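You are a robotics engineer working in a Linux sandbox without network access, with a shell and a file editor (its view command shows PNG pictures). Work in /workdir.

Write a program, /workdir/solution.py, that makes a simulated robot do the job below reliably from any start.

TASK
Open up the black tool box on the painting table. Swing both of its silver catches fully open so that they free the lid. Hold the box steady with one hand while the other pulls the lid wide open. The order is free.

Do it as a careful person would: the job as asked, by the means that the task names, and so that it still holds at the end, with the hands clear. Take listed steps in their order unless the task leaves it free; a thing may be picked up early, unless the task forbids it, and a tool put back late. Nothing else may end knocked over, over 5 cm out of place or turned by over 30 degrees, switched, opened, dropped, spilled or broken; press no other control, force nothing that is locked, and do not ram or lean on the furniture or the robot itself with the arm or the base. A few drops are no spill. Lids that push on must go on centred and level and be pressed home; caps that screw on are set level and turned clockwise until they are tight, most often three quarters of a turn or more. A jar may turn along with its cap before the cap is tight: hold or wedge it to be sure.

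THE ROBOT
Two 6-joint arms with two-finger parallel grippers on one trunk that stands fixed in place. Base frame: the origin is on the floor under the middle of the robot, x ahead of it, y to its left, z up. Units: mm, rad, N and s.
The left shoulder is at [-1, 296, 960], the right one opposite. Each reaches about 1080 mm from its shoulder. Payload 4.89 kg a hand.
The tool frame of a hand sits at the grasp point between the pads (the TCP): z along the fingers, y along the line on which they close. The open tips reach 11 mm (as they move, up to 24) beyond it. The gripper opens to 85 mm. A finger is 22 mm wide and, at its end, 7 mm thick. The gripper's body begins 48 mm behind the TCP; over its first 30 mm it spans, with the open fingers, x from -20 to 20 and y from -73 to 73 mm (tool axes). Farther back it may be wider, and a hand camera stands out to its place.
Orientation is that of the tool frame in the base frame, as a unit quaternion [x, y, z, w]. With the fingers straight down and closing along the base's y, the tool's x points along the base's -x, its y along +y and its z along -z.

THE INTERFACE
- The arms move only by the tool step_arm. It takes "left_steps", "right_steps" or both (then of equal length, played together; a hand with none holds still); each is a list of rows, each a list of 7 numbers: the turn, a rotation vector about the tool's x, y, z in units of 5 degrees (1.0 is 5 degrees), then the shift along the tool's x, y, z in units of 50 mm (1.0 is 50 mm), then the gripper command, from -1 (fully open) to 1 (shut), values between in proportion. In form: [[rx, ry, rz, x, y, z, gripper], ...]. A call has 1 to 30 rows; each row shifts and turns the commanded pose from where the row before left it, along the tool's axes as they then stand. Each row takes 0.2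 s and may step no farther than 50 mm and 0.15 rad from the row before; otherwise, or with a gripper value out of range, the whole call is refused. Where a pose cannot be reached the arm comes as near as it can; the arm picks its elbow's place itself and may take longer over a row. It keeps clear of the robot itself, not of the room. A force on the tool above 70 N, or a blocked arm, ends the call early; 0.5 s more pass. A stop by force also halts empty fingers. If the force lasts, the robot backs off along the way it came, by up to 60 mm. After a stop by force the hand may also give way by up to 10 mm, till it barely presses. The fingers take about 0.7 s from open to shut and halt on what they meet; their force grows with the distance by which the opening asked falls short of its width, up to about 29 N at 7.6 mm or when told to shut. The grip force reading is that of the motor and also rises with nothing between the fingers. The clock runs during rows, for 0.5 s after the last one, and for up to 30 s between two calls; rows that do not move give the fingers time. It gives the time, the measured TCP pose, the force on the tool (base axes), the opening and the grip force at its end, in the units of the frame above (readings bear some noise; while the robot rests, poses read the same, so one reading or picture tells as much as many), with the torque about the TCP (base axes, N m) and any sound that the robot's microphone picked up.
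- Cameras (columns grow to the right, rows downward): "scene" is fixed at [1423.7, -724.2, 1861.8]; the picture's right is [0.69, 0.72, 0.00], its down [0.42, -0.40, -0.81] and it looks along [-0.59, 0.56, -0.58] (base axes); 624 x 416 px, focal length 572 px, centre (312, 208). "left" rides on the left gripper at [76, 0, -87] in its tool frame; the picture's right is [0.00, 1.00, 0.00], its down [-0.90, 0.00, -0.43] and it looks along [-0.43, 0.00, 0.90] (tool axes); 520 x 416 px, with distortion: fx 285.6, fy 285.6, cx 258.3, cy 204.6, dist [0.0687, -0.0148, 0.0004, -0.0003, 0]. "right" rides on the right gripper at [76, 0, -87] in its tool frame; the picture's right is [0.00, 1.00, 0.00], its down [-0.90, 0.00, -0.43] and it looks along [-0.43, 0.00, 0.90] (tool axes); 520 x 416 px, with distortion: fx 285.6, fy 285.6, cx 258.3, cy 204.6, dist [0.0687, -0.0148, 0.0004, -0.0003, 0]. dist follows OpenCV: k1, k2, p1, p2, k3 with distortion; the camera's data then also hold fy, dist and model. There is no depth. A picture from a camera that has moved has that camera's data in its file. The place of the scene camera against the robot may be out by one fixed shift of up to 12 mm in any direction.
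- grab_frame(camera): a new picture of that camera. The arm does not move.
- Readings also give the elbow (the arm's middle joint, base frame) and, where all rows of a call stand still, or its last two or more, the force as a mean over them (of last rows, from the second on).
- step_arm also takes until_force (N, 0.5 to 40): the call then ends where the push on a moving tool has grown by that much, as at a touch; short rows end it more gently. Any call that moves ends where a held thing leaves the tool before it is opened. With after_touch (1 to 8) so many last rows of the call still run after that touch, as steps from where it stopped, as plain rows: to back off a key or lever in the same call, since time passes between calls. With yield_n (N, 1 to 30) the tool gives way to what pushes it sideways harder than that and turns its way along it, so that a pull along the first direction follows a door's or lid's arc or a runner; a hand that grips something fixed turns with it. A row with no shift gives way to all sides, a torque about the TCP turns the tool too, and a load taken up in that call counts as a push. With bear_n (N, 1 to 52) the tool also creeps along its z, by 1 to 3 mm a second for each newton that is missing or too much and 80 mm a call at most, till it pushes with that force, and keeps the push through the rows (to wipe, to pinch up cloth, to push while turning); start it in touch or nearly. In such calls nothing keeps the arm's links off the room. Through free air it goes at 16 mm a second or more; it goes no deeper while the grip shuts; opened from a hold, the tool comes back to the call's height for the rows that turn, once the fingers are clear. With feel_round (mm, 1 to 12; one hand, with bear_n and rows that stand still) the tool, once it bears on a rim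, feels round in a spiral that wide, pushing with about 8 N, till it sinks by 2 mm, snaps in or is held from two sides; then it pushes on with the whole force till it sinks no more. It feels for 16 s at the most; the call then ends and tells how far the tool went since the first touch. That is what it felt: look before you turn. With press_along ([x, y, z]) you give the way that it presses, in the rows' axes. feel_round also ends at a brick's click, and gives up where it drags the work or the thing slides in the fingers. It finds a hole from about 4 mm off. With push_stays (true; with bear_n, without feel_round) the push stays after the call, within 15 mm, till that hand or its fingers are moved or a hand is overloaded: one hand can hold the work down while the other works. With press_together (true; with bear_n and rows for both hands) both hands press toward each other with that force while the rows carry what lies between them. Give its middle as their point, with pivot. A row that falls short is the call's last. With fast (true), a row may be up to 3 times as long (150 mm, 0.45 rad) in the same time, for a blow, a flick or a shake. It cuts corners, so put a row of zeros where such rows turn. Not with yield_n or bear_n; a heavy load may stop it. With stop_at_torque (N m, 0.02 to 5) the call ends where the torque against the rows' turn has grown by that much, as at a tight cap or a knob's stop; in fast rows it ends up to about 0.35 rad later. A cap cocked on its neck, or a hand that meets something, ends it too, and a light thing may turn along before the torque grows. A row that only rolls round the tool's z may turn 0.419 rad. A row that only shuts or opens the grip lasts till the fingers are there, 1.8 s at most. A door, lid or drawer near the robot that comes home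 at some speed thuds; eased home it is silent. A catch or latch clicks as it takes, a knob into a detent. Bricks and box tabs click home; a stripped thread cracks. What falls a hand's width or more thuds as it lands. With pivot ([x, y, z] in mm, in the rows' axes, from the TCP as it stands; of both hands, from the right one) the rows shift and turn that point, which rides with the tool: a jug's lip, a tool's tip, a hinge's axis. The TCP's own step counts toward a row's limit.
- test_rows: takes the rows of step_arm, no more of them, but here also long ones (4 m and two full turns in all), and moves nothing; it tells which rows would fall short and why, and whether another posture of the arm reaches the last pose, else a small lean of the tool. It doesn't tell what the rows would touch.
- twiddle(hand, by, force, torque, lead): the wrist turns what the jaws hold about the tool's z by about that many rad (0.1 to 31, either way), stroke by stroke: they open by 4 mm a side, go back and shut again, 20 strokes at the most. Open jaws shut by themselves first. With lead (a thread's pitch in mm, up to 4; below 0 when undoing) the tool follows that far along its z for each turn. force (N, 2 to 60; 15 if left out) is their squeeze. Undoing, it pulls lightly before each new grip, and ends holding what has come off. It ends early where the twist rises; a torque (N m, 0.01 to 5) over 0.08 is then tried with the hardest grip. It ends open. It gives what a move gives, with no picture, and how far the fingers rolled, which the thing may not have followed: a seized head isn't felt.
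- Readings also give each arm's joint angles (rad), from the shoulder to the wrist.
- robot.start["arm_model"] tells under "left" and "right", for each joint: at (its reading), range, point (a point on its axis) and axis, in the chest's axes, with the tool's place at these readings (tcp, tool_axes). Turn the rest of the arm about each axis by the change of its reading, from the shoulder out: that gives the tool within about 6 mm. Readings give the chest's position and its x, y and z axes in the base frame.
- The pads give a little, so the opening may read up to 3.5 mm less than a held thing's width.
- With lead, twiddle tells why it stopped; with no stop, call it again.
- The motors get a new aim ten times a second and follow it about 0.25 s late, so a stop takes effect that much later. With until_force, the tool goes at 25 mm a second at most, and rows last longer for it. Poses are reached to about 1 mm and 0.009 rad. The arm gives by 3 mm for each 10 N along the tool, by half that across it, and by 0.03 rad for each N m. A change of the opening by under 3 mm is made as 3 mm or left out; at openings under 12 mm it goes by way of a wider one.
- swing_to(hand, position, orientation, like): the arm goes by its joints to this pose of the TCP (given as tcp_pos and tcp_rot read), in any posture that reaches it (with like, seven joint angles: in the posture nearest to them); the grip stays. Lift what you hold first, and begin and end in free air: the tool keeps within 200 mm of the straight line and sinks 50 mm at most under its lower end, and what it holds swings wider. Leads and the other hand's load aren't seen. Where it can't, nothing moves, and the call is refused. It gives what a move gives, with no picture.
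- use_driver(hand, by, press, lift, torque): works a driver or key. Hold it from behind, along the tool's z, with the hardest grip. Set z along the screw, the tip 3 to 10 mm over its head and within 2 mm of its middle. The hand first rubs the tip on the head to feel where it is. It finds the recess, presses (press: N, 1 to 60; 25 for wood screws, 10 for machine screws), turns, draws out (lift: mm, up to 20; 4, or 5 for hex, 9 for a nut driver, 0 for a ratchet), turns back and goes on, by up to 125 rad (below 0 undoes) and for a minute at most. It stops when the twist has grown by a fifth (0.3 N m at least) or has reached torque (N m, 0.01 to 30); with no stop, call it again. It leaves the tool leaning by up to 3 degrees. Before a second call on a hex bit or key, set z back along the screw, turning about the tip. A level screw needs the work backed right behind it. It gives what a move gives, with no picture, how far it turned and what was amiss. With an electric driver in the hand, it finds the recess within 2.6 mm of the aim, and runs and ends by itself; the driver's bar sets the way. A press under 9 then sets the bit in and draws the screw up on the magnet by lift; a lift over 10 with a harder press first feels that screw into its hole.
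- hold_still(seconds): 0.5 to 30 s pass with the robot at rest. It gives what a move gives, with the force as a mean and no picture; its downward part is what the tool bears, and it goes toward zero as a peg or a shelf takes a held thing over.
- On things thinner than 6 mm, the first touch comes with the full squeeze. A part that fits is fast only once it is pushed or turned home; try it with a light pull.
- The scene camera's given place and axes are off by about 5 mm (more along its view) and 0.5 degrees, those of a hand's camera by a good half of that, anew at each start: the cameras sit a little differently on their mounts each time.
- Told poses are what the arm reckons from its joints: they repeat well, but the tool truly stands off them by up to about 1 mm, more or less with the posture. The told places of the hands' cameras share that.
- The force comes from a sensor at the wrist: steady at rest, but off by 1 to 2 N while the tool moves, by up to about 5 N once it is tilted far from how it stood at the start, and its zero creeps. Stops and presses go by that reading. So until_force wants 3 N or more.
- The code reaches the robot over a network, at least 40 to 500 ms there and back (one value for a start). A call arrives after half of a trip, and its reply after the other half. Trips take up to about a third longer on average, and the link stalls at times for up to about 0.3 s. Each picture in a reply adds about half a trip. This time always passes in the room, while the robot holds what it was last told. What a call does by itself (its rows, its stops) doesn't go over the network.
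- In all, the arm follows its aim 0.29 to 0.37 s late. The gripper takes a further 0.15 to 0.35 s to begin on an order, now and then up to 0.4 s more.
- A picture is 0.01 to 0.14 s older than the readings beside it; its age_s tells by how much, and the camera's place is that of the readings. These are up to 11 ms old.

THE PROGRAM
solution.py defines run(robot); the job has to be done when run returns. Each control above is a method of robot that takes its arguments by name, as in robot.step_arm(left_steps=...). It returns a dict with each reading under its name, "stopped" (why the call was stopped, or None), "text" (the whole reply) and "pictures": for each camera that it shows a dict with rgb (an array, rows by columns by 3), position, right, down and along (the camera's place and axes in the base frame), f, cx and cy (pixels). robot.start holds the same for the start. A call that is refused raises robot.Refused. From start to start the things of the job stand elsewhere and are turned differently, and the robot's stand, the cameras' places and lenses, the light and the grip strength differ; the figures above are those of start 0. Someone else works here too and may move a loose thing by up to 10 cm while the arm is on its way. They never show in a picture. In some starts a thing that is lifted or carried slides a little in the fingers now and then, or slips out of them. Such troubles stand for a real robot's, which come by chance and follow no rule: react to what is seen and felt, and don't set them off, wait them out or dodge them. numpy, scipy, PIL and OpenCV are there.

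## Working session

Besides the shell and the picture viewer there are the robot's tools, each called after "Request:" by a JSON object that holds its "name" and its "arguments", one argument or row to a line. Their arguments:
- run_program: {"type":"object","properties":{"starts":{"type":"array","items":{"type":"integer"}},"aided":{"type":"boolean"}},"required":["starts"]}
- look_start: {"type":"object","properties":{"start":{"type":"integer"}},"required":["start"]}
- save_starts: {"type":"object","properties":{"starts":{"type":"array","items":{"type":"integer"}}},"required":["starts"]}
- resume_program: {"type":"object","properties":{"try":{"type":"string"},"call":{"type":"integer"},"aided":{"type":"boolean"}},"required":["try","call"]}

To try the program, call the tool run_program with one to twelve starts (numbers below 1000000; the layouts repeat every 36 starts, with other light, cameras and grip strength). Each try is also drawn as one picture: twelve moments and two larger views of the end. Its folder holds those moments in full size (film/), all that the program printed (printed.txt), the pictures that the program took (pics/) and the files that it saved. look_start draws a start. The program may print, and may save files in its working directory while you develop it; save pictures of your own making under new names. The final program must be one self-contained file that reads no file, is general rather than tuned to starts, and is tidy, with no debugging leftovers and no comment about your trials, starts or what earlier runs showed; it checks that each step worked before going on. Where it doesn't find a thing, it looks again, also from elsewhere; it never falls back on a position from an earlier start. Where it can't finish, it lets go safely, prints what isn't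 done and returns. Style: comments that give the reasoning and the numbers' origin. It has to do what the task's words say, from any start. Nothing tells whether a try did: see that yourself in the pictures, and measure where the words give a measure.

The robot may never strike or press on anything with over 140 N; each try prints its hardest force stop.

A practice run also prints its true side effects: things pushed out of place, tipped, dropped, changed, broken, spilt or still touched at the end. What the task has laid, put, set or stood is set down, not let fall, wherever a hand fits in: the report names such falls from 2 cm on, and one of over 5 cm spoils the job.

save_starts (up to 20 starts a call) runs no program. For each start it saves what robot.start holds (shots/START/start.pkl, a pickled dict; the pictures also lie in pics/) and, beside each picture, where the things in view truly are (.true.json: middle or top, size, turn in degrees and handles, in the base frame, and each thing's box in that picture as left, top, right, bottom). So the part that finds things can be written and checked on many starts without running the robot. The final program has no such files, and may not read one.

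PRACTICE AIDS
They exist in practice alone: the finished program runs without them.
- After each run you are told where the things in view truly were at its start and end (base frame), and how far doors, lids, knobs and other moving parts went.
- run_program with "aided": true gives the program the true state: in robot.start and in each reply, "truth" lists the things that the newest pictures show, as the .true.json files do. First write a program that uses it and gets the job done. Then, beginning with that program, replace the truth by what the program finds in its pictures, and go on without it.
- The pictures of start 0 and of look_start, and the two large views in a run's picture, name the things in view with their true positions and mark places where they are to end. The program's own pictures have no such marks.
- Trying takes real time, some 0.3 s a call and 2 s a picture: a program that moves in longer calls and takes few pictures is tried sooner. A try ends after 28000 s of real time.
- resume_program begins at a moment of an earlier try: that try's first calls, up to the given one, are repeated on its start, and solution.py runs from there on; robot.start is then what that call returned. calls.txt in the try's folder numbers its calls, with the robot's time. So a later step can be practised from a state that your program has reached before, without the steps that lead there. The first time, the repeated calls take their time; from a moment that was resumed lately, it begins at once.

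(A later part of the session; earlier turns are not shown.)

View /workdir/pics/m_scene_0.png

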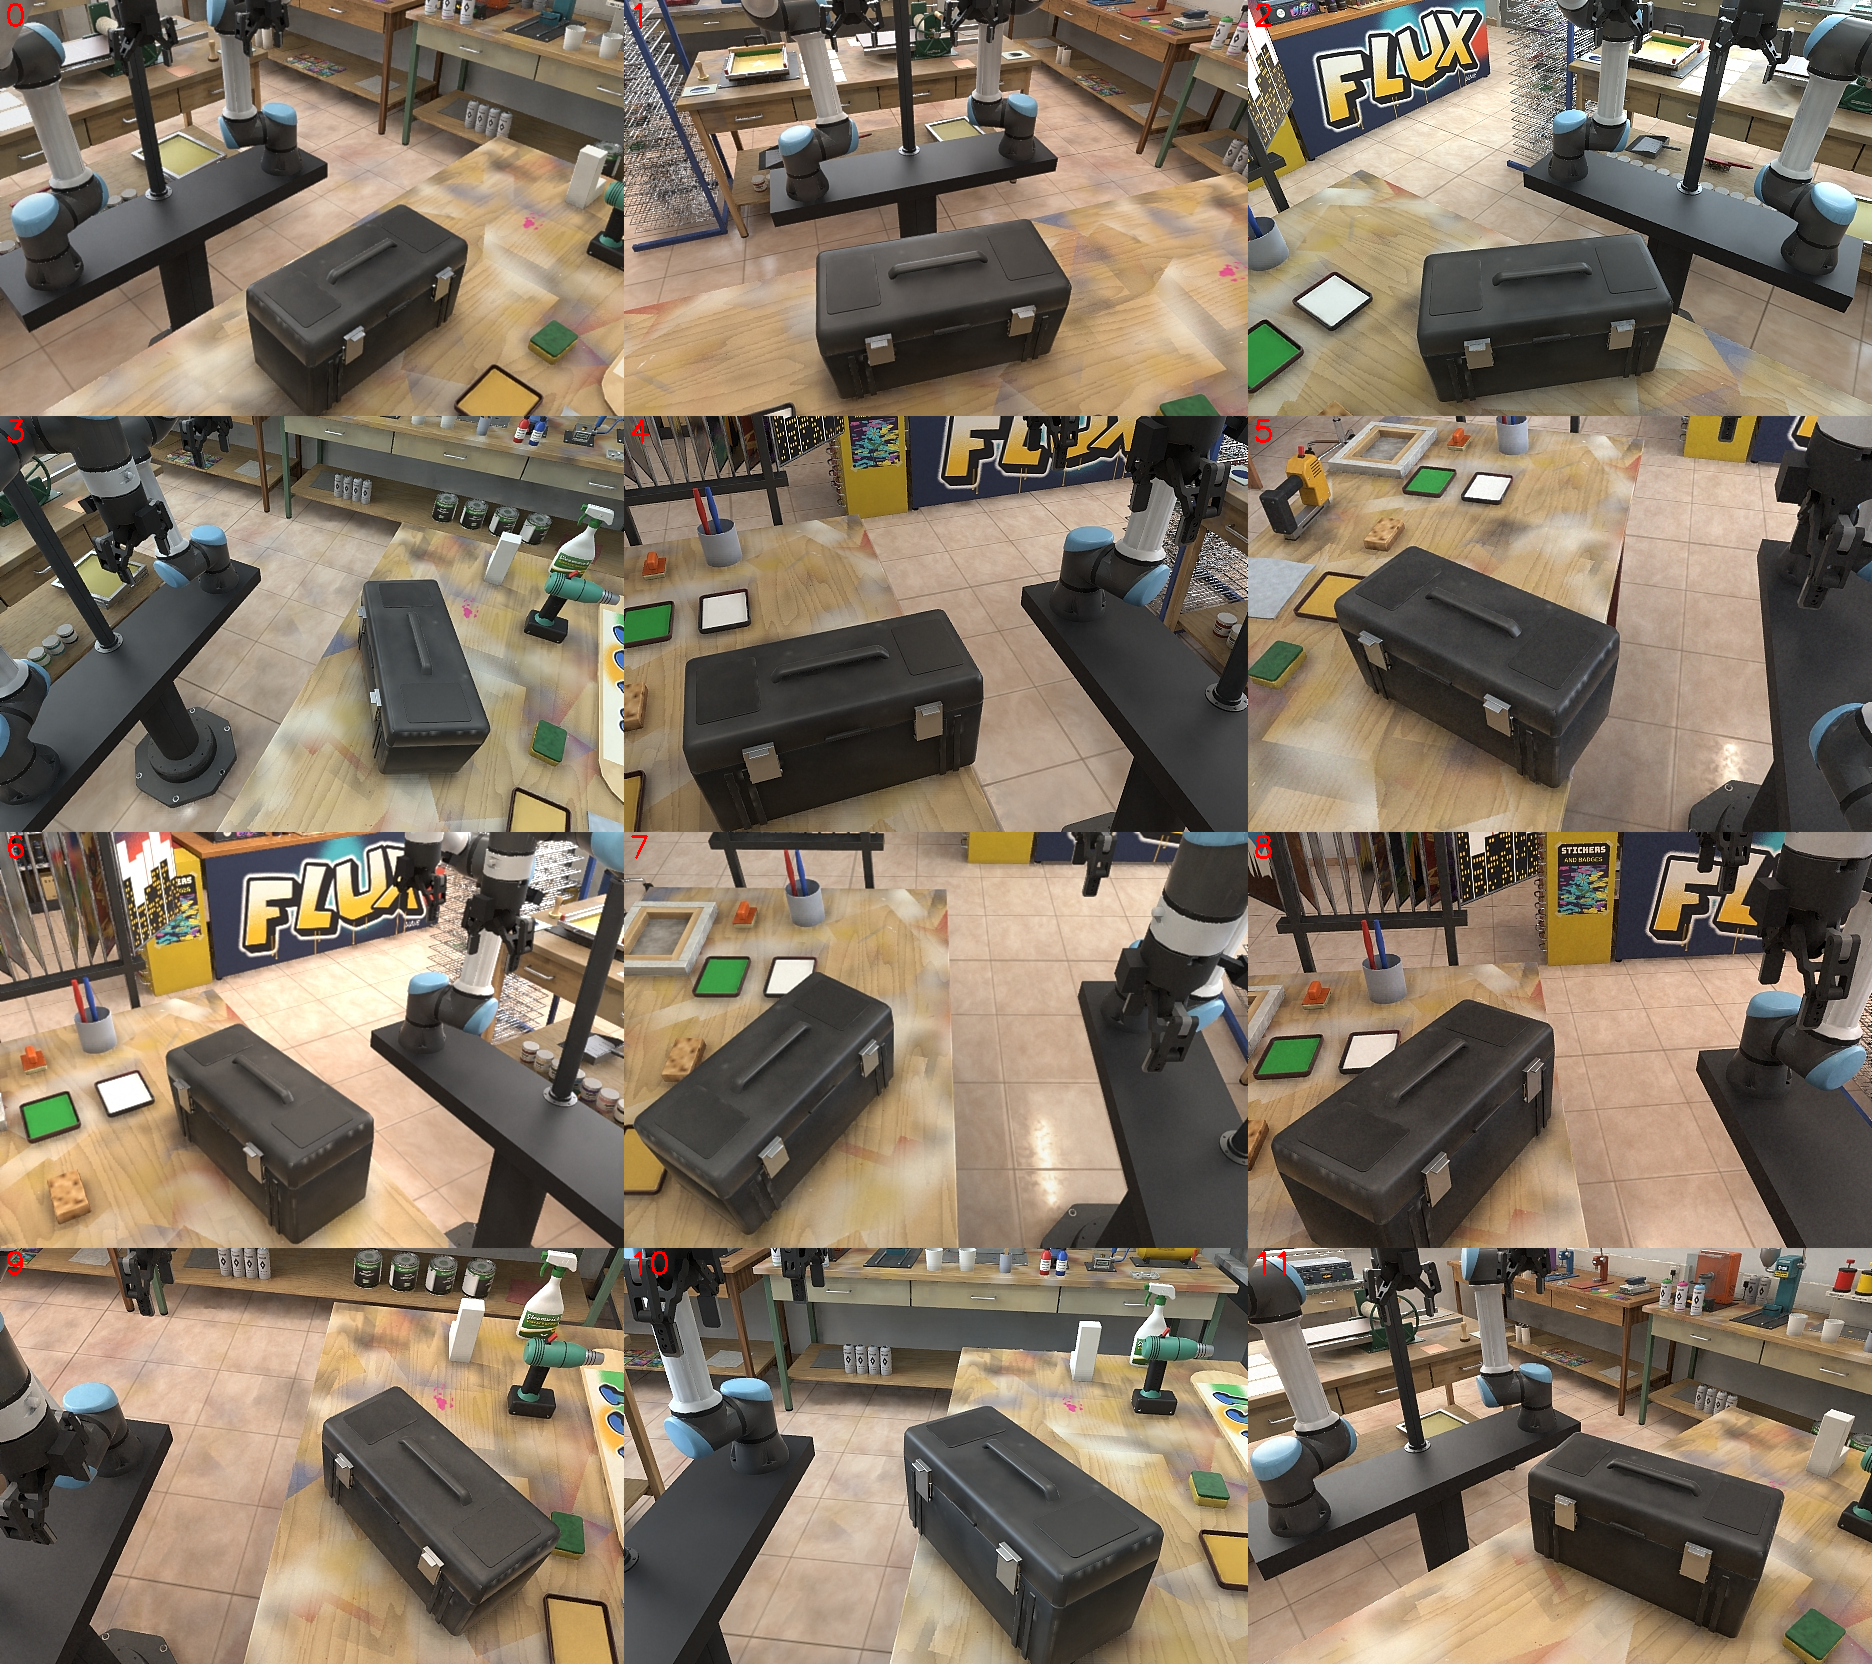

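View /workdir/pics/m_scene_1.png

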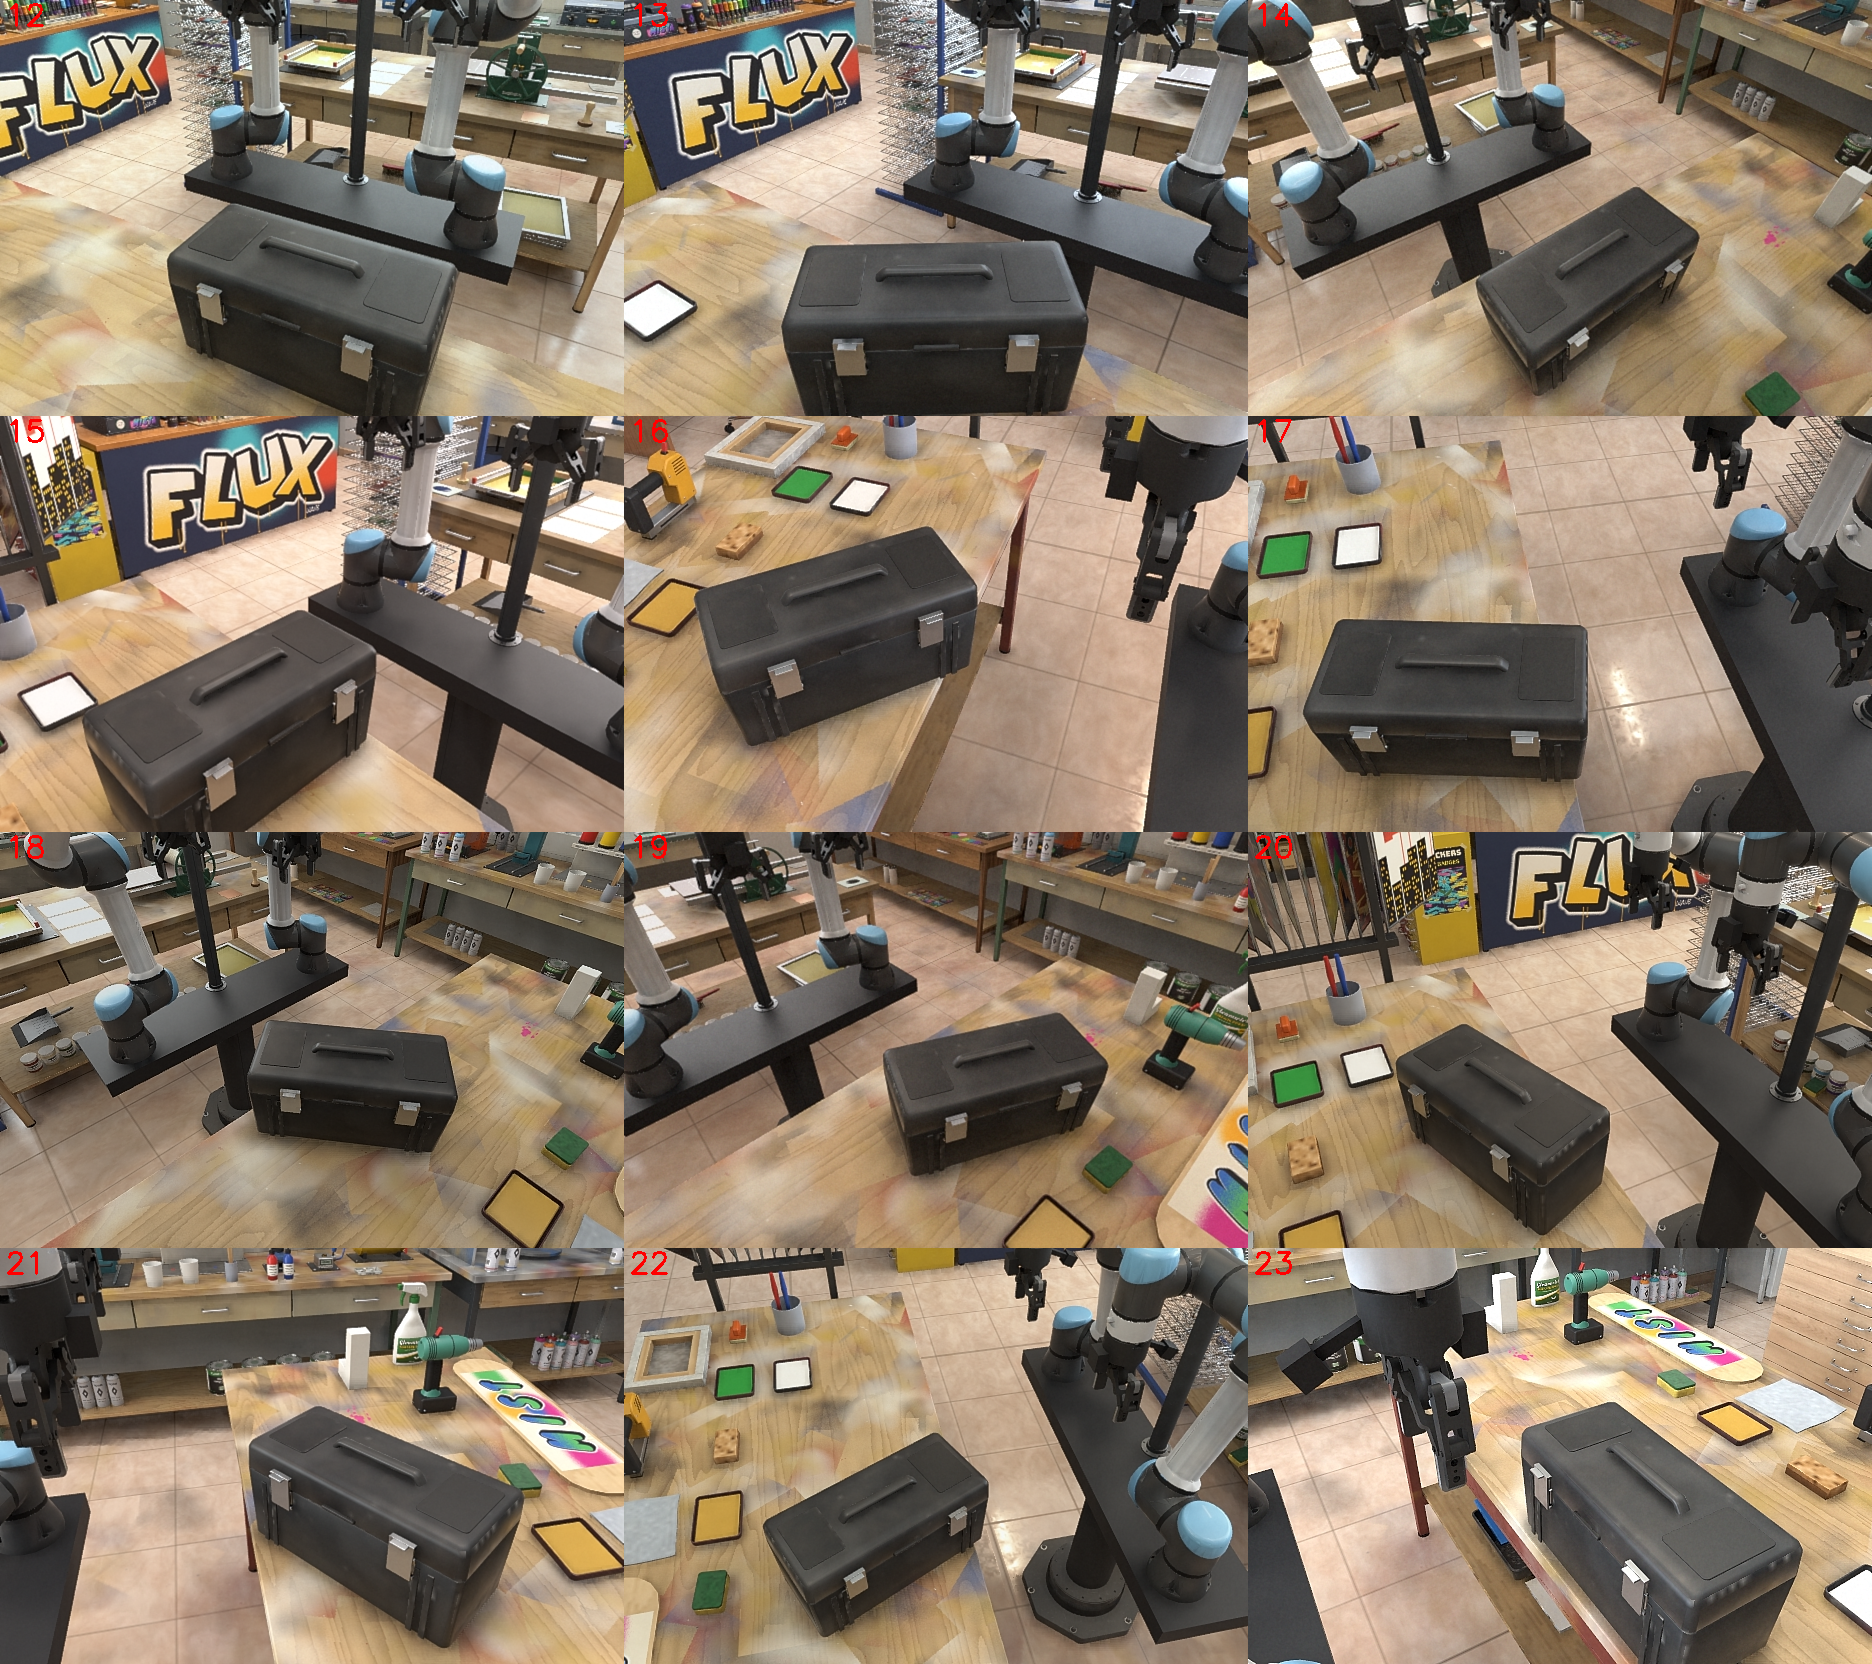

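View /workdir/pics/m_scene_2.png

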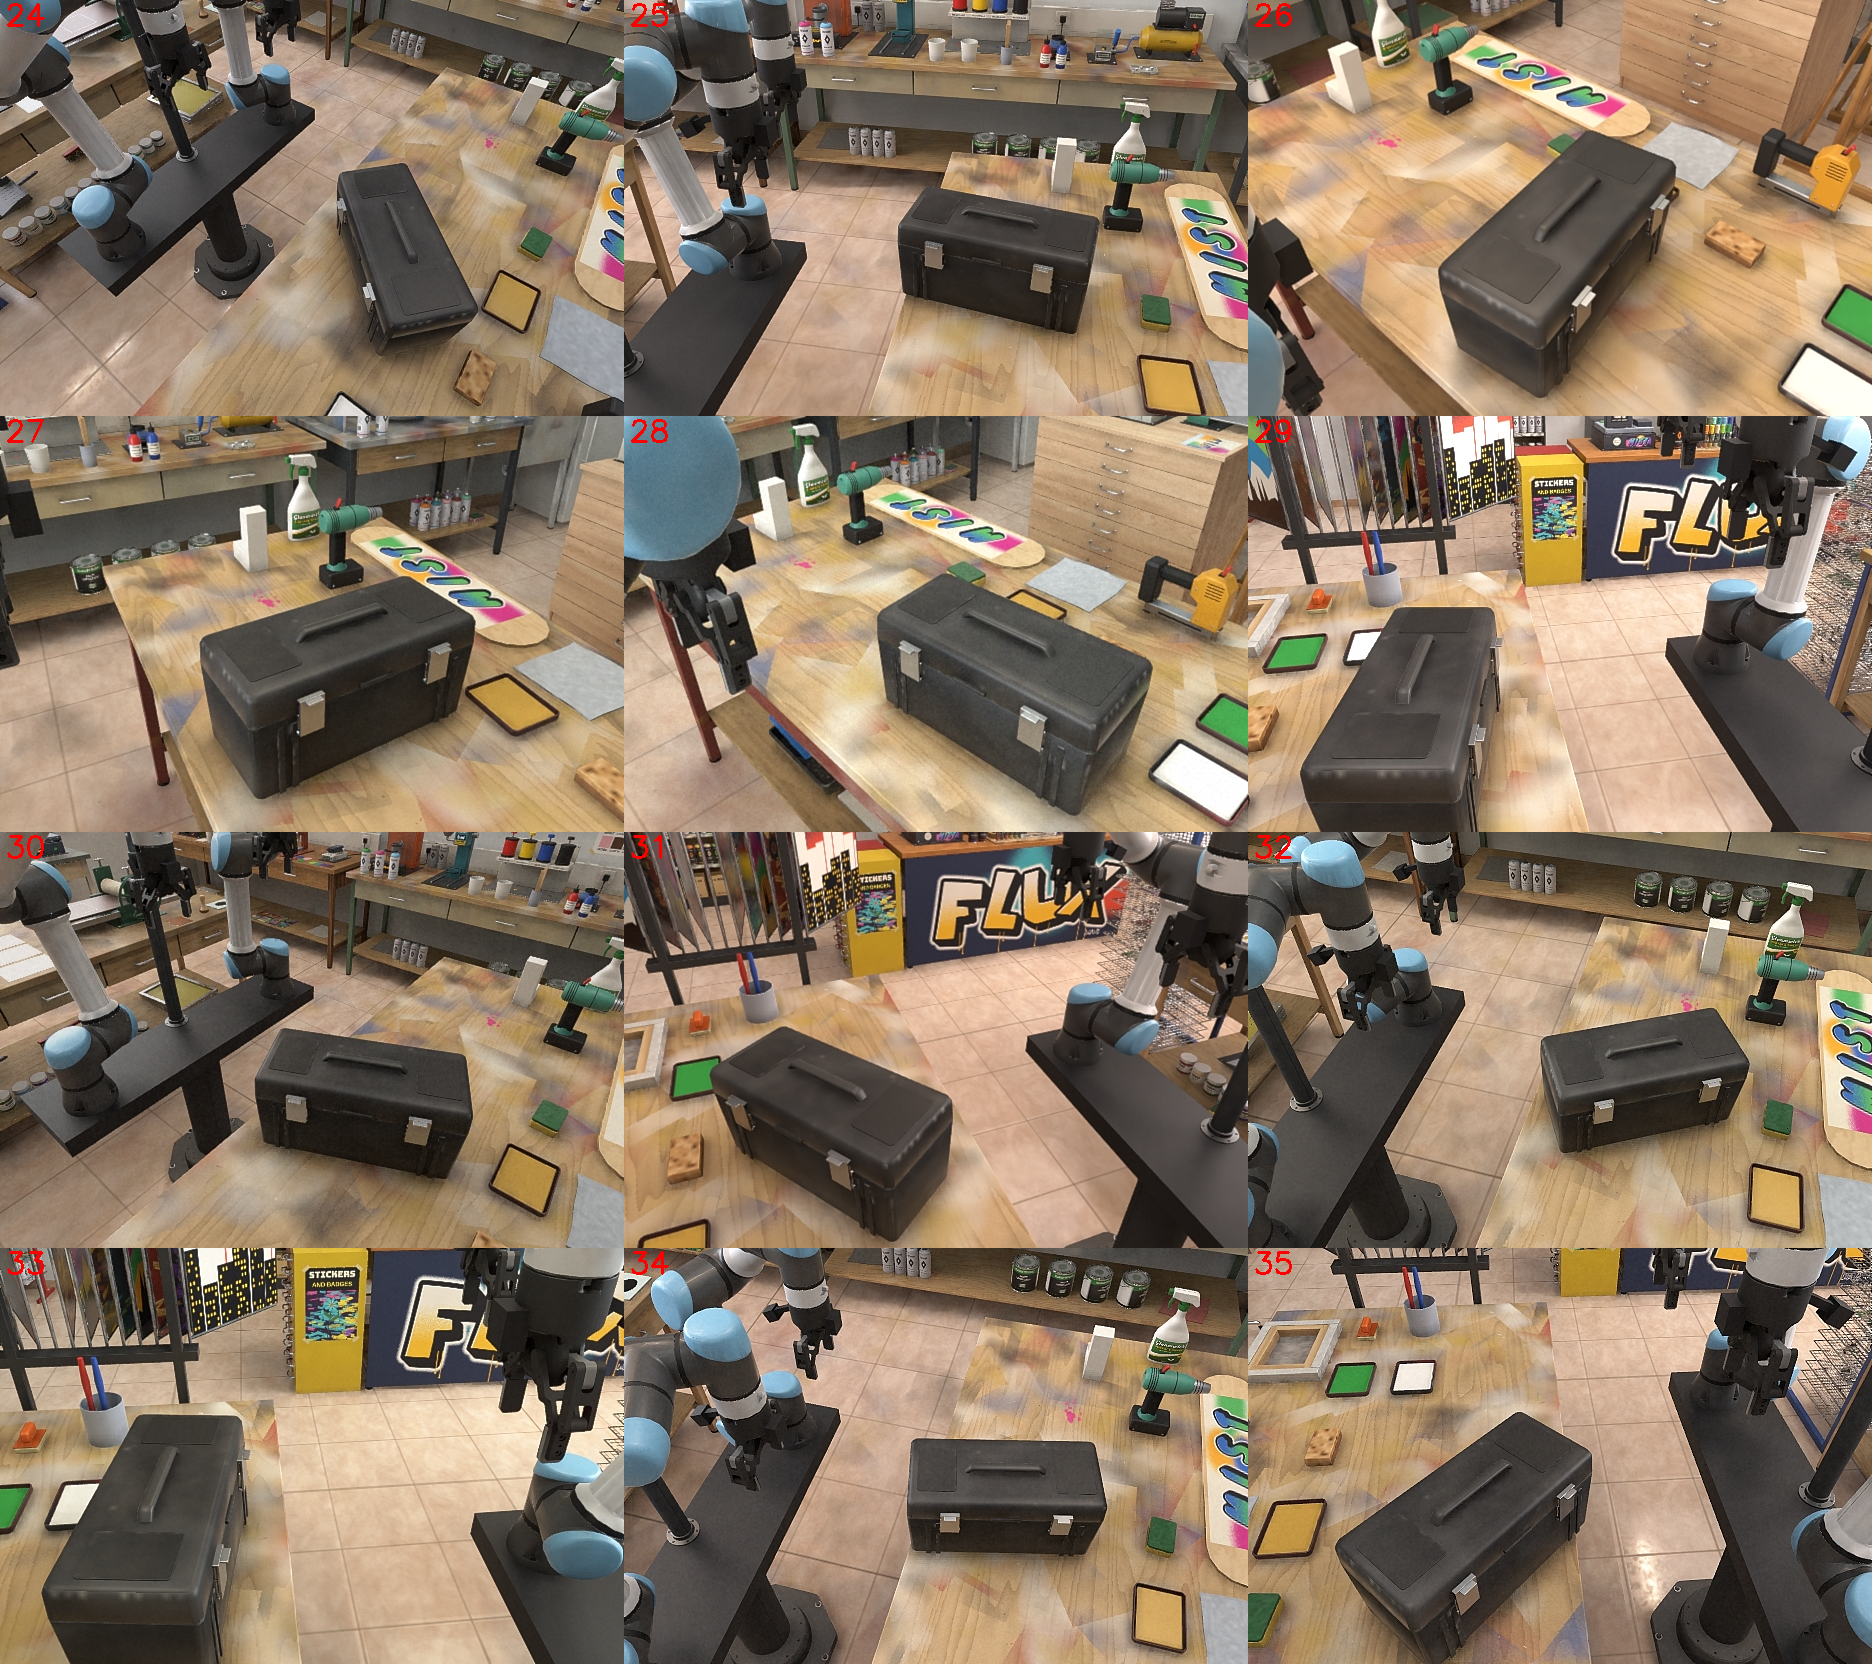

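```bash
cd /workdir; python3 -c "
import pickle,cv2,numpy as np
def g(s,x0,y0,x1,y1,k=3):
    im=pickle.load(open(f'shots/{s}/start.pkl','rb'))['pictures']['scene']['rgb'][y0:y1,x0:x1]
    im=(255*(im/255.)**0.6).astype(np.uint8)
    return cv2.resize(im,None,fx=k,fy=k,interpolation=cv2.INTER_CUBIC)
a=g(23,260,140,570,416);b=g(13,150,140,460,416);c=g(29,30,140,340,416);d=g(27,180,140,490,416)
cv2.imwrite('pics/z.png',np.vstack([np.hstack([a,b]),np.hstack([c,d])])[...,::-1])
"
```

```text
(no output)
```

View /workdir/pics/z.png

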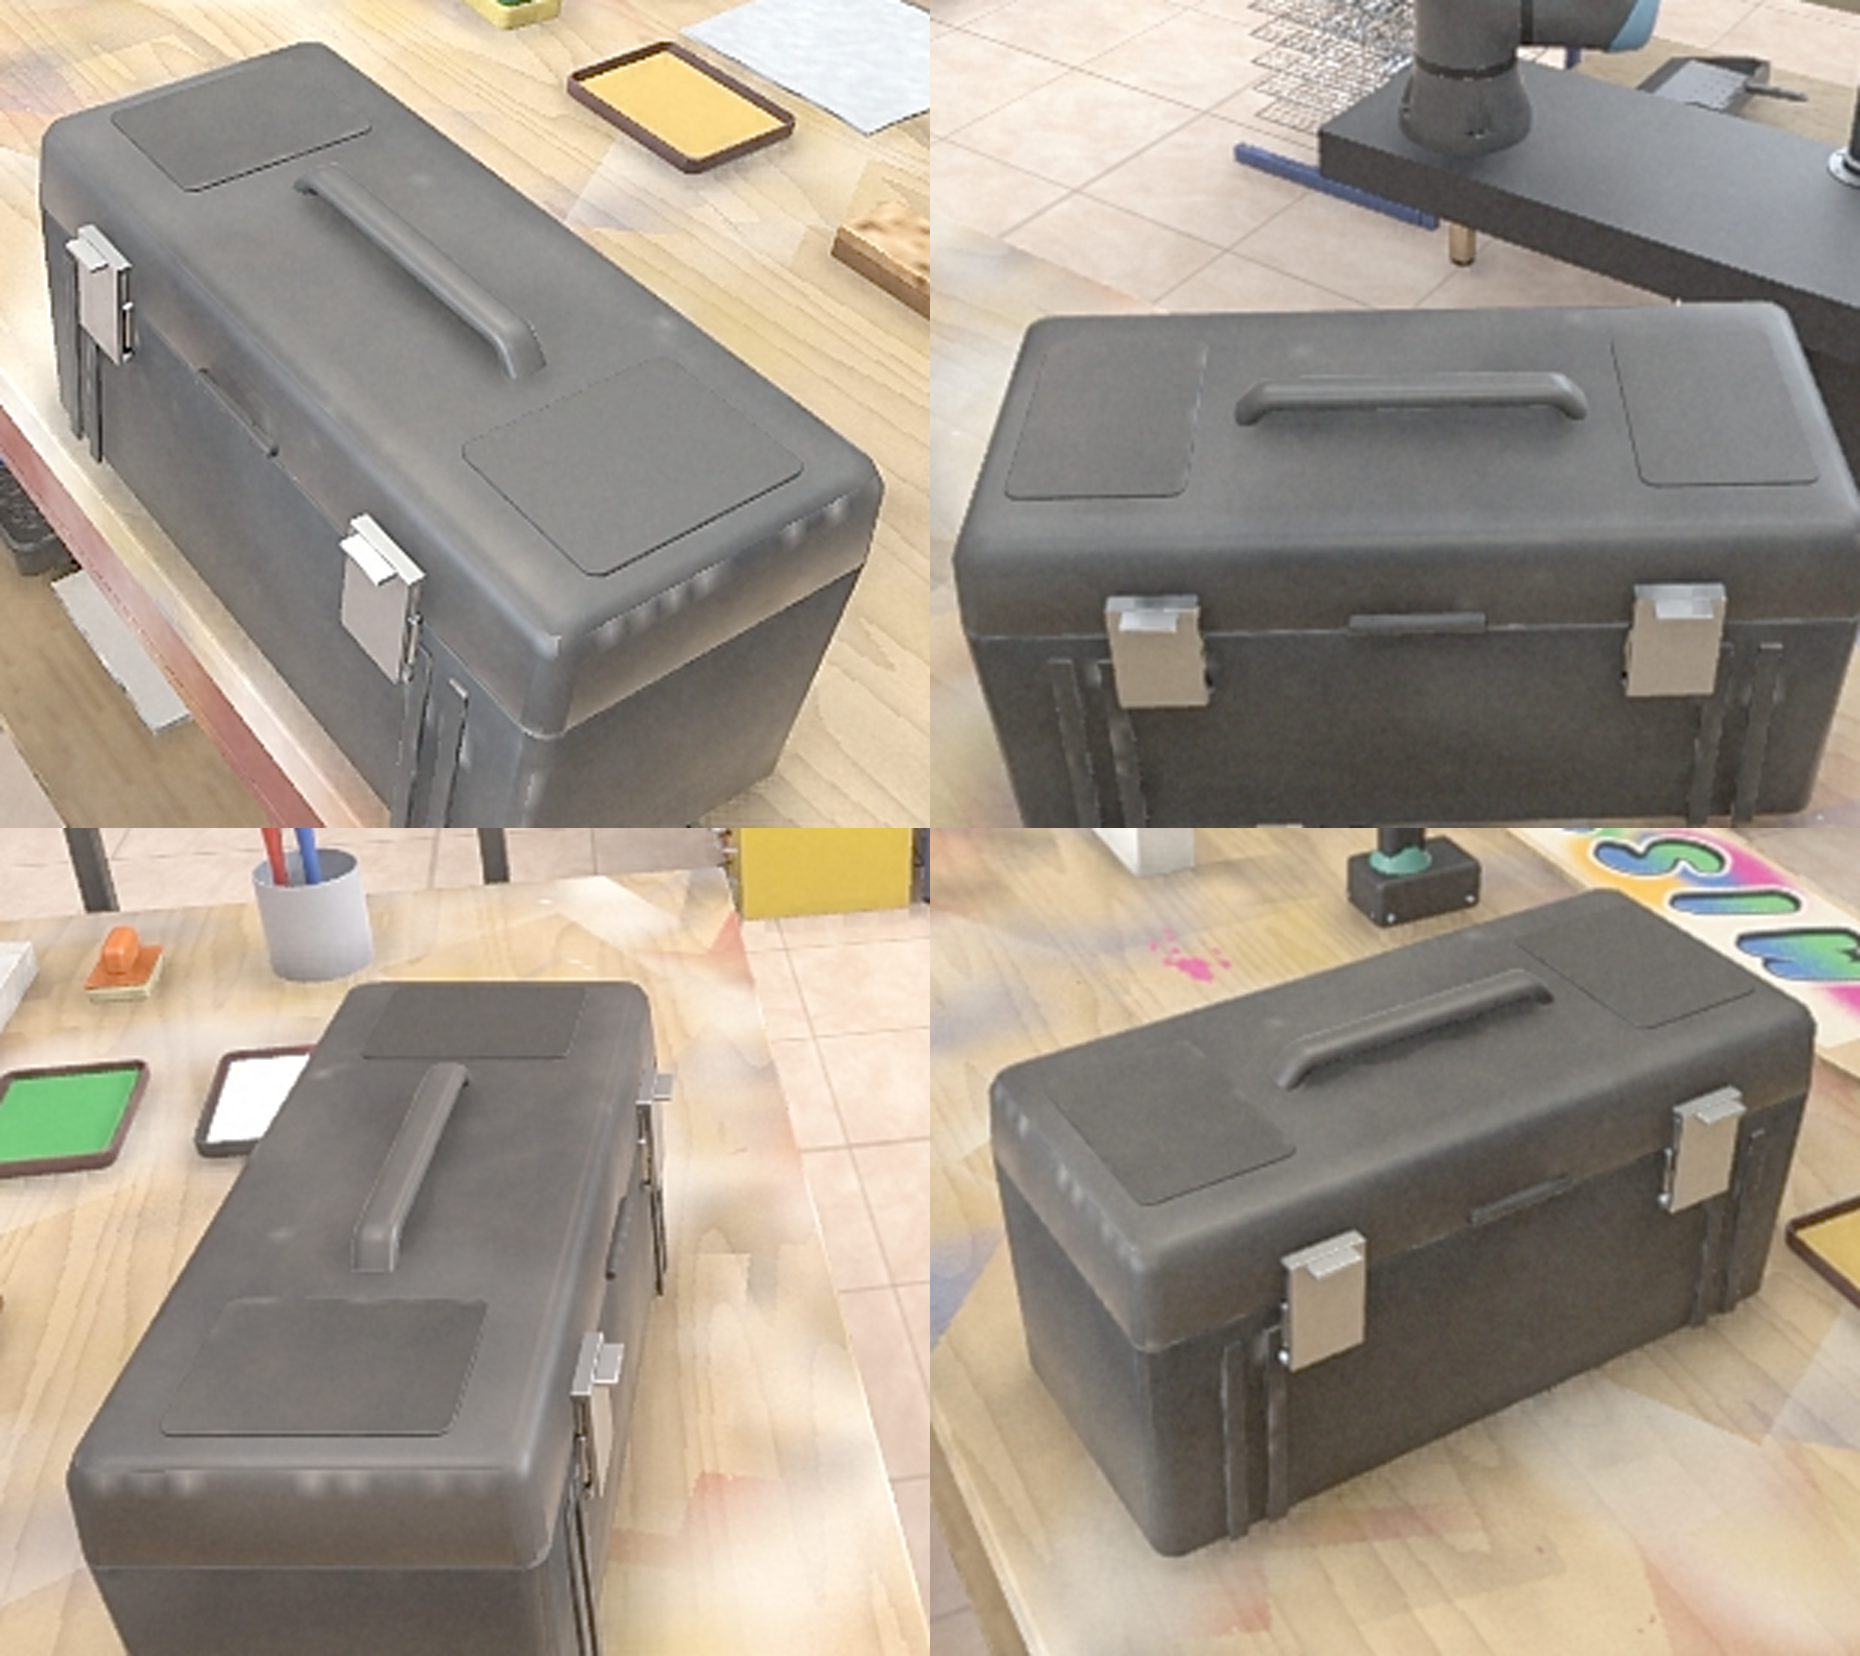

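```bash
mkdir -p /workdir/dev; cd /workdir; cat > dev/base.py <<'E'
import numpy as np, cv2, pickle, json
from scipy.spatial.transform import Rotation as Rot
np.set_printoptions(precision=1,suppress=True,linewidth=160)
def unit(v):
    v=np.asarray(v,float); return v/np.linalg.norm(v)
def pose(R,p):
    T=np.eye(4);T[:3,:3]=R;T[:3,3]=p;return T
def rot(ax,deg): return Rot.from_rotvec(unit(ax)*np.radians(deg)).as_matrix()
def frame(z,y=None,x=None):
    z=unit(z)
    if y is not None:
        x=unit(np.cross(y,z)); y=np.cross(z,x)
    else:
        y=unit(np.cross(z,x)); x=np.cross(y,z)
    return np.column_stack([x,y,z])
def true_box(truth):
    T={t['name']:t for t in truth}
    b=T['tool box']; l=T['tool box lid']
    a=np.radians(b['yaw']-90); v=np.array([np.cos(a),np.sin(a),0]); u=np.cross(v,[0,0,1])
    return pose(np.column_stack([u,v,[0,0,1]]),[b['centre'][0],b['centre'][1],b['foot_top_z'][0]])
class Bot:
    def __init__(s,robot):
        s.r=robot; s.last=robot.start; s.g={'left':-1,'right':-1}
    def T(s,h): return pose(Rot.from_quat(s.last[h+'_tcp_rot']).as_matrix(),s.last[h+'_tcp_pos'])
    def F(s,h): return np.array(s.last[h+'_contact_force'])
    def rows(s,A,B,g,step=45,turn=0.14):
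        d=np.linalg.norm(B[:3,3]-A[:3,3]); rv=Rot.from_matrix(A[:3,:3].T@B[:3,:3]).as_rotvec()
        n=max(1,int(np.ceil(max(d/step,np.linalg.norm(rv)/turn))))
        out=[];R=A[:3,:3]
        for i in range(n):
            sh=R.T@(B[:3,3]-A[:3,3])/n
            out.append([*(np.degrees(rv/n)/5),*(sh/50),g]); R=R@Rot.from_rotvec(rv/n).as_matrix()
        return [[float(x) for x in r] for r in out]
    def path(s,h,Ts,g=None,step=45,turn=0.14,**kw):
        if g is not None: s.g[h]=g
        A=s.T(h);rows=[]
        for B in Ts: rows+=s.rows(A,B,s.g[h],step,turn);A=B
        for i in range(0,len(rows),30):
            s.last=s.r.step_arm(**{h+'_steps':rows[i:i+30]},**kw)
            if s.last['stopped']: break
        return s.last
    def go(s,h,B,**kw): return s.path(h,[B],**kw)
    def grip(s,h,g):
        s.g[h]=g; s.last=s.r.step_arm(**{h+'_steps':[[0,0,0,0,0,0,g]]*2}); return s.last
    def swing(s,h,B,like=None):
        kw={} if like is None else dict(like=[float(x) for x in like])
        s.last=s.r.swing_to(hand=h,position=[float(x) for x in B[:3,3]],orientation=[float(x) for x in Rot.from_matrix(B[:3,:3]).as_quat()],**kw); return s.last
CAMP=np.array([76,0,-87.]); CAMR=np.column_stack([[0,1,0],unit([-.9033,0,-.429]),unit([-.429,0,.9033])])
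def look(eye,at,xhint):
    Rc=frame(np.array(at,float)-eye,x=xhint)
    R=Rc@CAMR.T
    return pose(R,np.array(eye,float)-R@CAMP)
E
cat > dev/e1.py <<'E'
def run(robot):
    b=Bot(robot); print(robot.start.keys()); B=true_box(robot.start['truth']); print(B)
    pics=[]
    def shot(h,eye,at,xh):
        T=B@look(np.array(eye,float),at,xh)
        try:
            r=b.swing(h,T)
        except robot.Refused as e:
            print('refused',e);return
        print(r['text'])
        r=robot.grab_frame(camera=h); pics.append(r['pictures'][h]); print(r.keys(), r['pictures'].keys())
    h='right'
    shot(h,[0,20,600],[0,20,0],[1,0,0])
    shot(h,[0,280,400],[0,100,180],[1,0,0])
    shot(h,[129,130,400],[129,110,180],[1,0,0])
    shot(h,[129,300,250],[129,110,160],[1,0,0])
    shot(h,[0,300,250],[0,110,160],[1,0,0])
    shot(h,[-129,300,250],[-129,110,160],[1,0,0])
    shot(h,[0,280,400],[0,100,180],[1,0,0])
    shot(h,[-200,150,450],[-129,110,160],[1,0,0])
    pickle.dump((B,pics),open('pics.pkl','wb'))
E
cat dev/base.py dev/e1.py > solution.py
```

```text
(no output)
```

Request:
{"name": "run_program", "arguments": {
  "starts": [28],
  "aided": true
}}

```text
start 28: the program ran to its end; ended at 11 s after 13 calls; force stops 0; side effects: none; picture: runs/004_start28/film.png
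truly, at the start (base frame, mm): left tool box catch middle [703.0, -50.0, 1046.0], turned to 0.0 degrees (shut 0.0, open 70.0); right tool box catch middle [727.0, -307.0, 1046.0], turned to 0.0 degrees (shut 0.0, open 70.0); tool box middle [827.0, -168.0, 961.0], turned -85.0 degrees; tool box lid middle [824.0, -168.0, 1086.0], turned to -0.0 degrees (shut 0.0, open 105.0)
truly, at the end (base frame, mm): left tool box catch middle [703.0, -50.0, 1046.0], turned to 0.0 degrees (shut 0.0, open 70.0); right tool box catch middle [727.0, -307.0, 1046.0], turned to 0.0 degrees (shut 0.0, open 70.0); tool box middle [827.0, -168.0, 961.0], turned -85.0 degrees; tool box lid middle [824.0, -168.0, 1086.0], turned to -0.0 degrees (shut 0.0, open 105.0)
truly, parts that move: left tool box catch turns from 0 (shut) to 70 (open) degrees: 0 at the start, 0 to 0 on the way, 0 at the end; right tool box catch turns from 0 (shut) to 70 (open) degrees: 0 at the start, 0 to 0 on the way, 0 at the end; tool box lid turns from 0 (shut) to 105 (open) degrees: -0 at the start, -0 to -0 on the way, -0 at the end
', 'taken', 'truth', 'pictures']) dict_keys(['right'])
time_s: 5.5
left_tcp_pos: [385.7, 40.4, 1361.6]
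left_tcp_rot: [0.0, 1.0, 0.0, 0.0]
left_contact_force: [-0.2, -0.1, -0.3]
left_wrist_torque: [0.01, -0.03, 0.0]
left_grip_width: 85.1
left_grasp_force: 0.0
left_joint angles: [0.59, 0.14, 0.0, 0.827, 0.967, 1.571, 0.59]
left_elbow: [105.2, 381.1, 1381.1]
right_tcp_pos: [641.3, -184.5, 1111.1]
right_tcp_rot: [-0.041, 0.941, 0.015, 0.337]
right_contact_force: [0.8, 1.3, 0.0]
right_wrist_torque: [-0.14, 0.09, -0.03]
right_grip_width: 85.1
right_grasp_force: 0.0
right_joint angles: [0.197, 0.056, 0.0, 1.906, 2.646, 1.639, 0.086]
right_elbow: [82.1, -408.9, 1383.8]
chest position: [-0.2, -0.1, 960.0]
chest axes: [[1.0, -0.0001, 0.0001], [0.0001, 1.0, 0.0], [-0.0001, 0.0, 1.0]]
dict_keys(['stopped', 'text', 'taken', 'truth', 'pictures']) dict_keys(['right'])
time_s: 7.8
left_tcp_pos: [385.8, 40.5, 1361.5]
left_tcp_rot: [0.0, 1.0, 0.0, 0.0]
left_contact_force: [0.1, 0.0, -0.4]
left_wrist_torque: [0.0, 0.02, -0.01]
left_grip_width: 85.1
left_grasp_force: 0.0
left_joint angles: [0.59, 0.14, 0.0, 0.827, 0.967, 1.571, 0.59]
left_elbow: [105.2, 381.1, 1381.1]
right_tcp_pos: [653.1, -311.6, 1111.0]
right_tcp_rot: [-0.04, 0.941, 0.014, 0.336]
right_contact_force: [0.8, 1.4, 0.5]
right_wrist_torque: [-0.16, 0.14, -0.04]
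right_grip_width: 85.1
right_grasp_force: 0.0
right_joint angles: [-0.089, -0.024, 0.0, 1.986, 2.641, 1.463, -0.136]
right_elbow: [51.1, -411.9, 1385.0]
chest position: [-0.1, -0.0, 960.0]
chest axes: [[1.0, 0.0, 0.0], [0.0, 1.0, 0.0], [0.0, 0.0, 1.0]]
dict_keys(['stopped', 'text', 'taken', 'truth', 'pictures']) dict_keys(['right'])
time_s: 10.9
left_tcp_pos: [385.8, 40.6, 1361.6]
left_tcp_rot: [0.0, 1.0, 0.0, 0.0]
left_contact_force: [0.0, 0.0, -0.4]
left_wrist_torque: [0.01, 0.0, 0.0]
left_grip_width: 85.1
left_grasp_force: 0.1
left_joint angles: [0.59, 0.14, 0.0, 0.827, 0.967, 1.571, 0.59]
left_elbow: [105.2, 381.1, 1381.1]
right_tcp_pos: [642.3, -184.7, 1213.2]
right_tcp_rot: [-0.045, 0.992, 0.006, 0.122]
right_contact_force: [0.4, 0.6, 0.3]
right_wrist_torque: [-0.07, 0.05, 0.01]
right_grip_width: 85.1
right_grasp_force: 0.0
right_joint angles: [0.176, 0.166, 0.0, 1.29, 1.698, 1.59, 0.084]
right_elbow: [127.9, -400.9, 1379.1]
chest position: [-0.1, -0.0, 960.0]
chest axes: [[1.0, 0.0, 0.0], [0.0, 1.0, 0.0], [0.0, 0.0, 1.0]]
dict_keys(['stopped', 'text', 'taken', 'truth', 'pictures']) dict_keys(['right'])
refused it found no way there; nothing moved
```

```bash
cd /workdir; ls -R runs/004_start28; cat runs/004_start28/calls.txt; grep -n -E "refused|dict_keys" runs/004_start28/printed.txt; head -8 runs/004_start28/printed.txt
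```

```text
runs/004_start28:
calls.txt
film
film.png
pics
pics.pkl
printed.txt
solution.py

runs/004_start28/film:
00_0s.png
01_0s.png
02_5s.png
03_5s.png
04_5s.png
05_5s.png
06_11s.png
07_11s.png
08_11s.png
09_11s.png
10_11s.png
11_11s.png

runs/004_start28/pics:
000_left.json
000_left.png
000_right.json
000_right.png
000_scene.json
000_scene.png
003_right.json
003_right.png
006_right.json
006_right.png
009_right.json
009_right.png
011_right.json
011_right.png
014_right.json
014_right.png
1 1.9 s swing_to
2 2.0 s grab_frame
3 4.1 s swing_to
4 4.2 s grab_frame
5 5.5 s swing_to
6 5.6 s grab_frame
7 7.8 s swing_to
8 7.9 s grab_frame
9 10.9 s swing_to
10 11.0 s grab_frame
1:dict_keys(['stopped', 'text', 'time_s', 'left_tcp_pos', 'left_tcp_rot', 'left_contact_force', 'left_wrist_torque', 'left_grip_width', 'left_grasp_force', 'left_joint angles', 'left_elbow', 'right_tcp_pos', 'right_tcp_rot', 'right_contact_force', 'right_wrist_torque', 'right_grip_width', 'right_grasp_force', 'right_joint angles', 'right_elbow', 'chest position', 'chest axes', 'truth', 'pictures', 'arm_model'])
6:refused it found no way there; nothing moved
26:dict_keys(['stopped', 'text', 'taken', 'truth', 'pictures']) dict_keys(['right'])
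27:refused it found no way there; nothing moved
47:dict_keys(['stopped', 'text', 'taken', 'truth', 'pictures']) dict_keys(['right'])
67:dict_keys(['stopped', 'text', 'taken', 'truth', 'pictures']) dict_keys(['right'])
87:dict_keys(['stopped', 'text', 'taken', 'truth', 'pictures']) dict_keys(['right'])
107:dict_keys(['stopped', 'text', 'taken', 'truth', 'pictures']) dict_keys(['right'])
108:refused it found no way there; nothing moved
dict_keys(['stopped', 'text', 'time_s', 'left_tcp_pos', 'left_tcp_rot', 'left_contact_force', 'left_wrist_torque', 'left_grip_width', 'left_grasp_force', 'left_joint angles', 'left_elbow', 'right_tcp_pos', 'right_tcp_rot', 'right_contact_force', 'right_wrist_torque', 'right_grip_width', 'right_grasp_force', 'right_joint angles', 'right_elbow', 'chest position', 'chest axes', 'truth', 'pictures', 'arm_model'])
[[  -0.1   -1.     0.   827. ]
 [   1.    -0.1    0.  -168. ]
 [   0.     0.     1.   880. ]
 [   0.     0.     0.     1. ]]
refused it found no way there; nothing moved
time_s: 1.9
left_tcp_pos: [386.0, 40.8, 1361.6]
```

View /workdir/runs/004_start28/film.png

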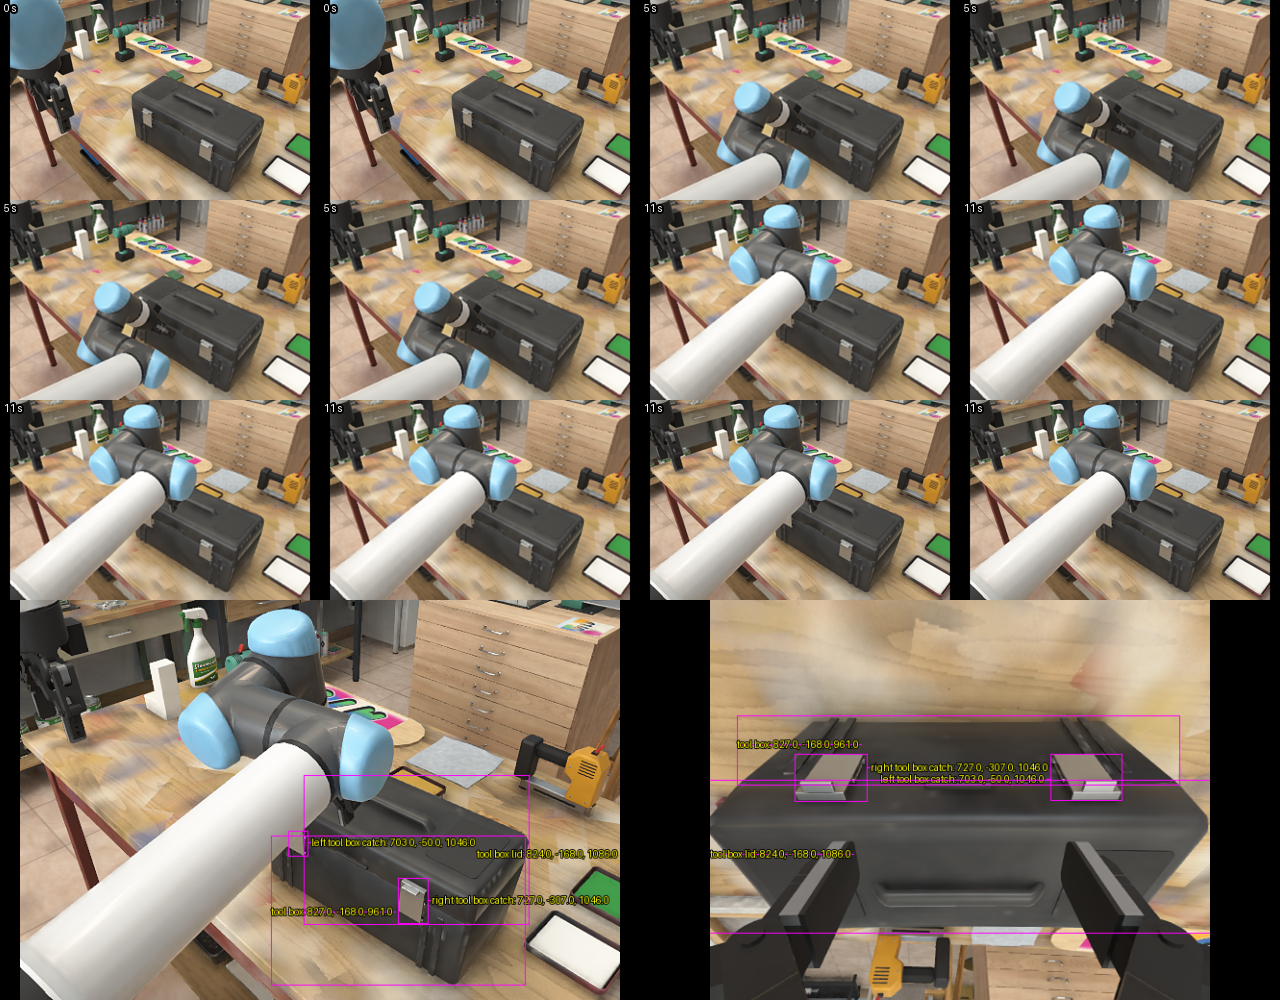

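```bash
cd /workdir; cat > dev/mont.py <<'E'
import sys,cv2,numpy as np
def mont(ims,out,cols=2,k=1,gam=0.6):
    ims=[cv2.resize((255*(im/255.)**gam).astype(np.uint8),None,fx=k,fy=k,interpolation=cv2.INTER_CUBIC) for im in ims]
    H=max(i.shape[0] for i in ims);W=max(i.shape[1] for i in ims)
    ims=[cv2.copyMakeBorder(i,0,H-i.shape[0],0,W-i.shape[1],0) for i in ims]
    while len(ims)%cols: ims.append(np.zeros_like(ims[0]))
    cv2.imwrite(out,np.vstack([np.hstack(ims[i:i+cols]) for i in range(0,len(ims),cols)]))
if __name__=='__main__':
    mont([cv2.imread(f) for f in sys.argv[4:]],'/workdir/pics/z.png',int(sys.argv[1]),float(sys.argv[2]),float(sys.argv[3]))
E
python3 dev/mont.py 2 1.7 0.6 runs/004_start28/pics/00{3,6,9}_right.png runs/004_start28/pics/011_right.png
```

```text
(no output)
```

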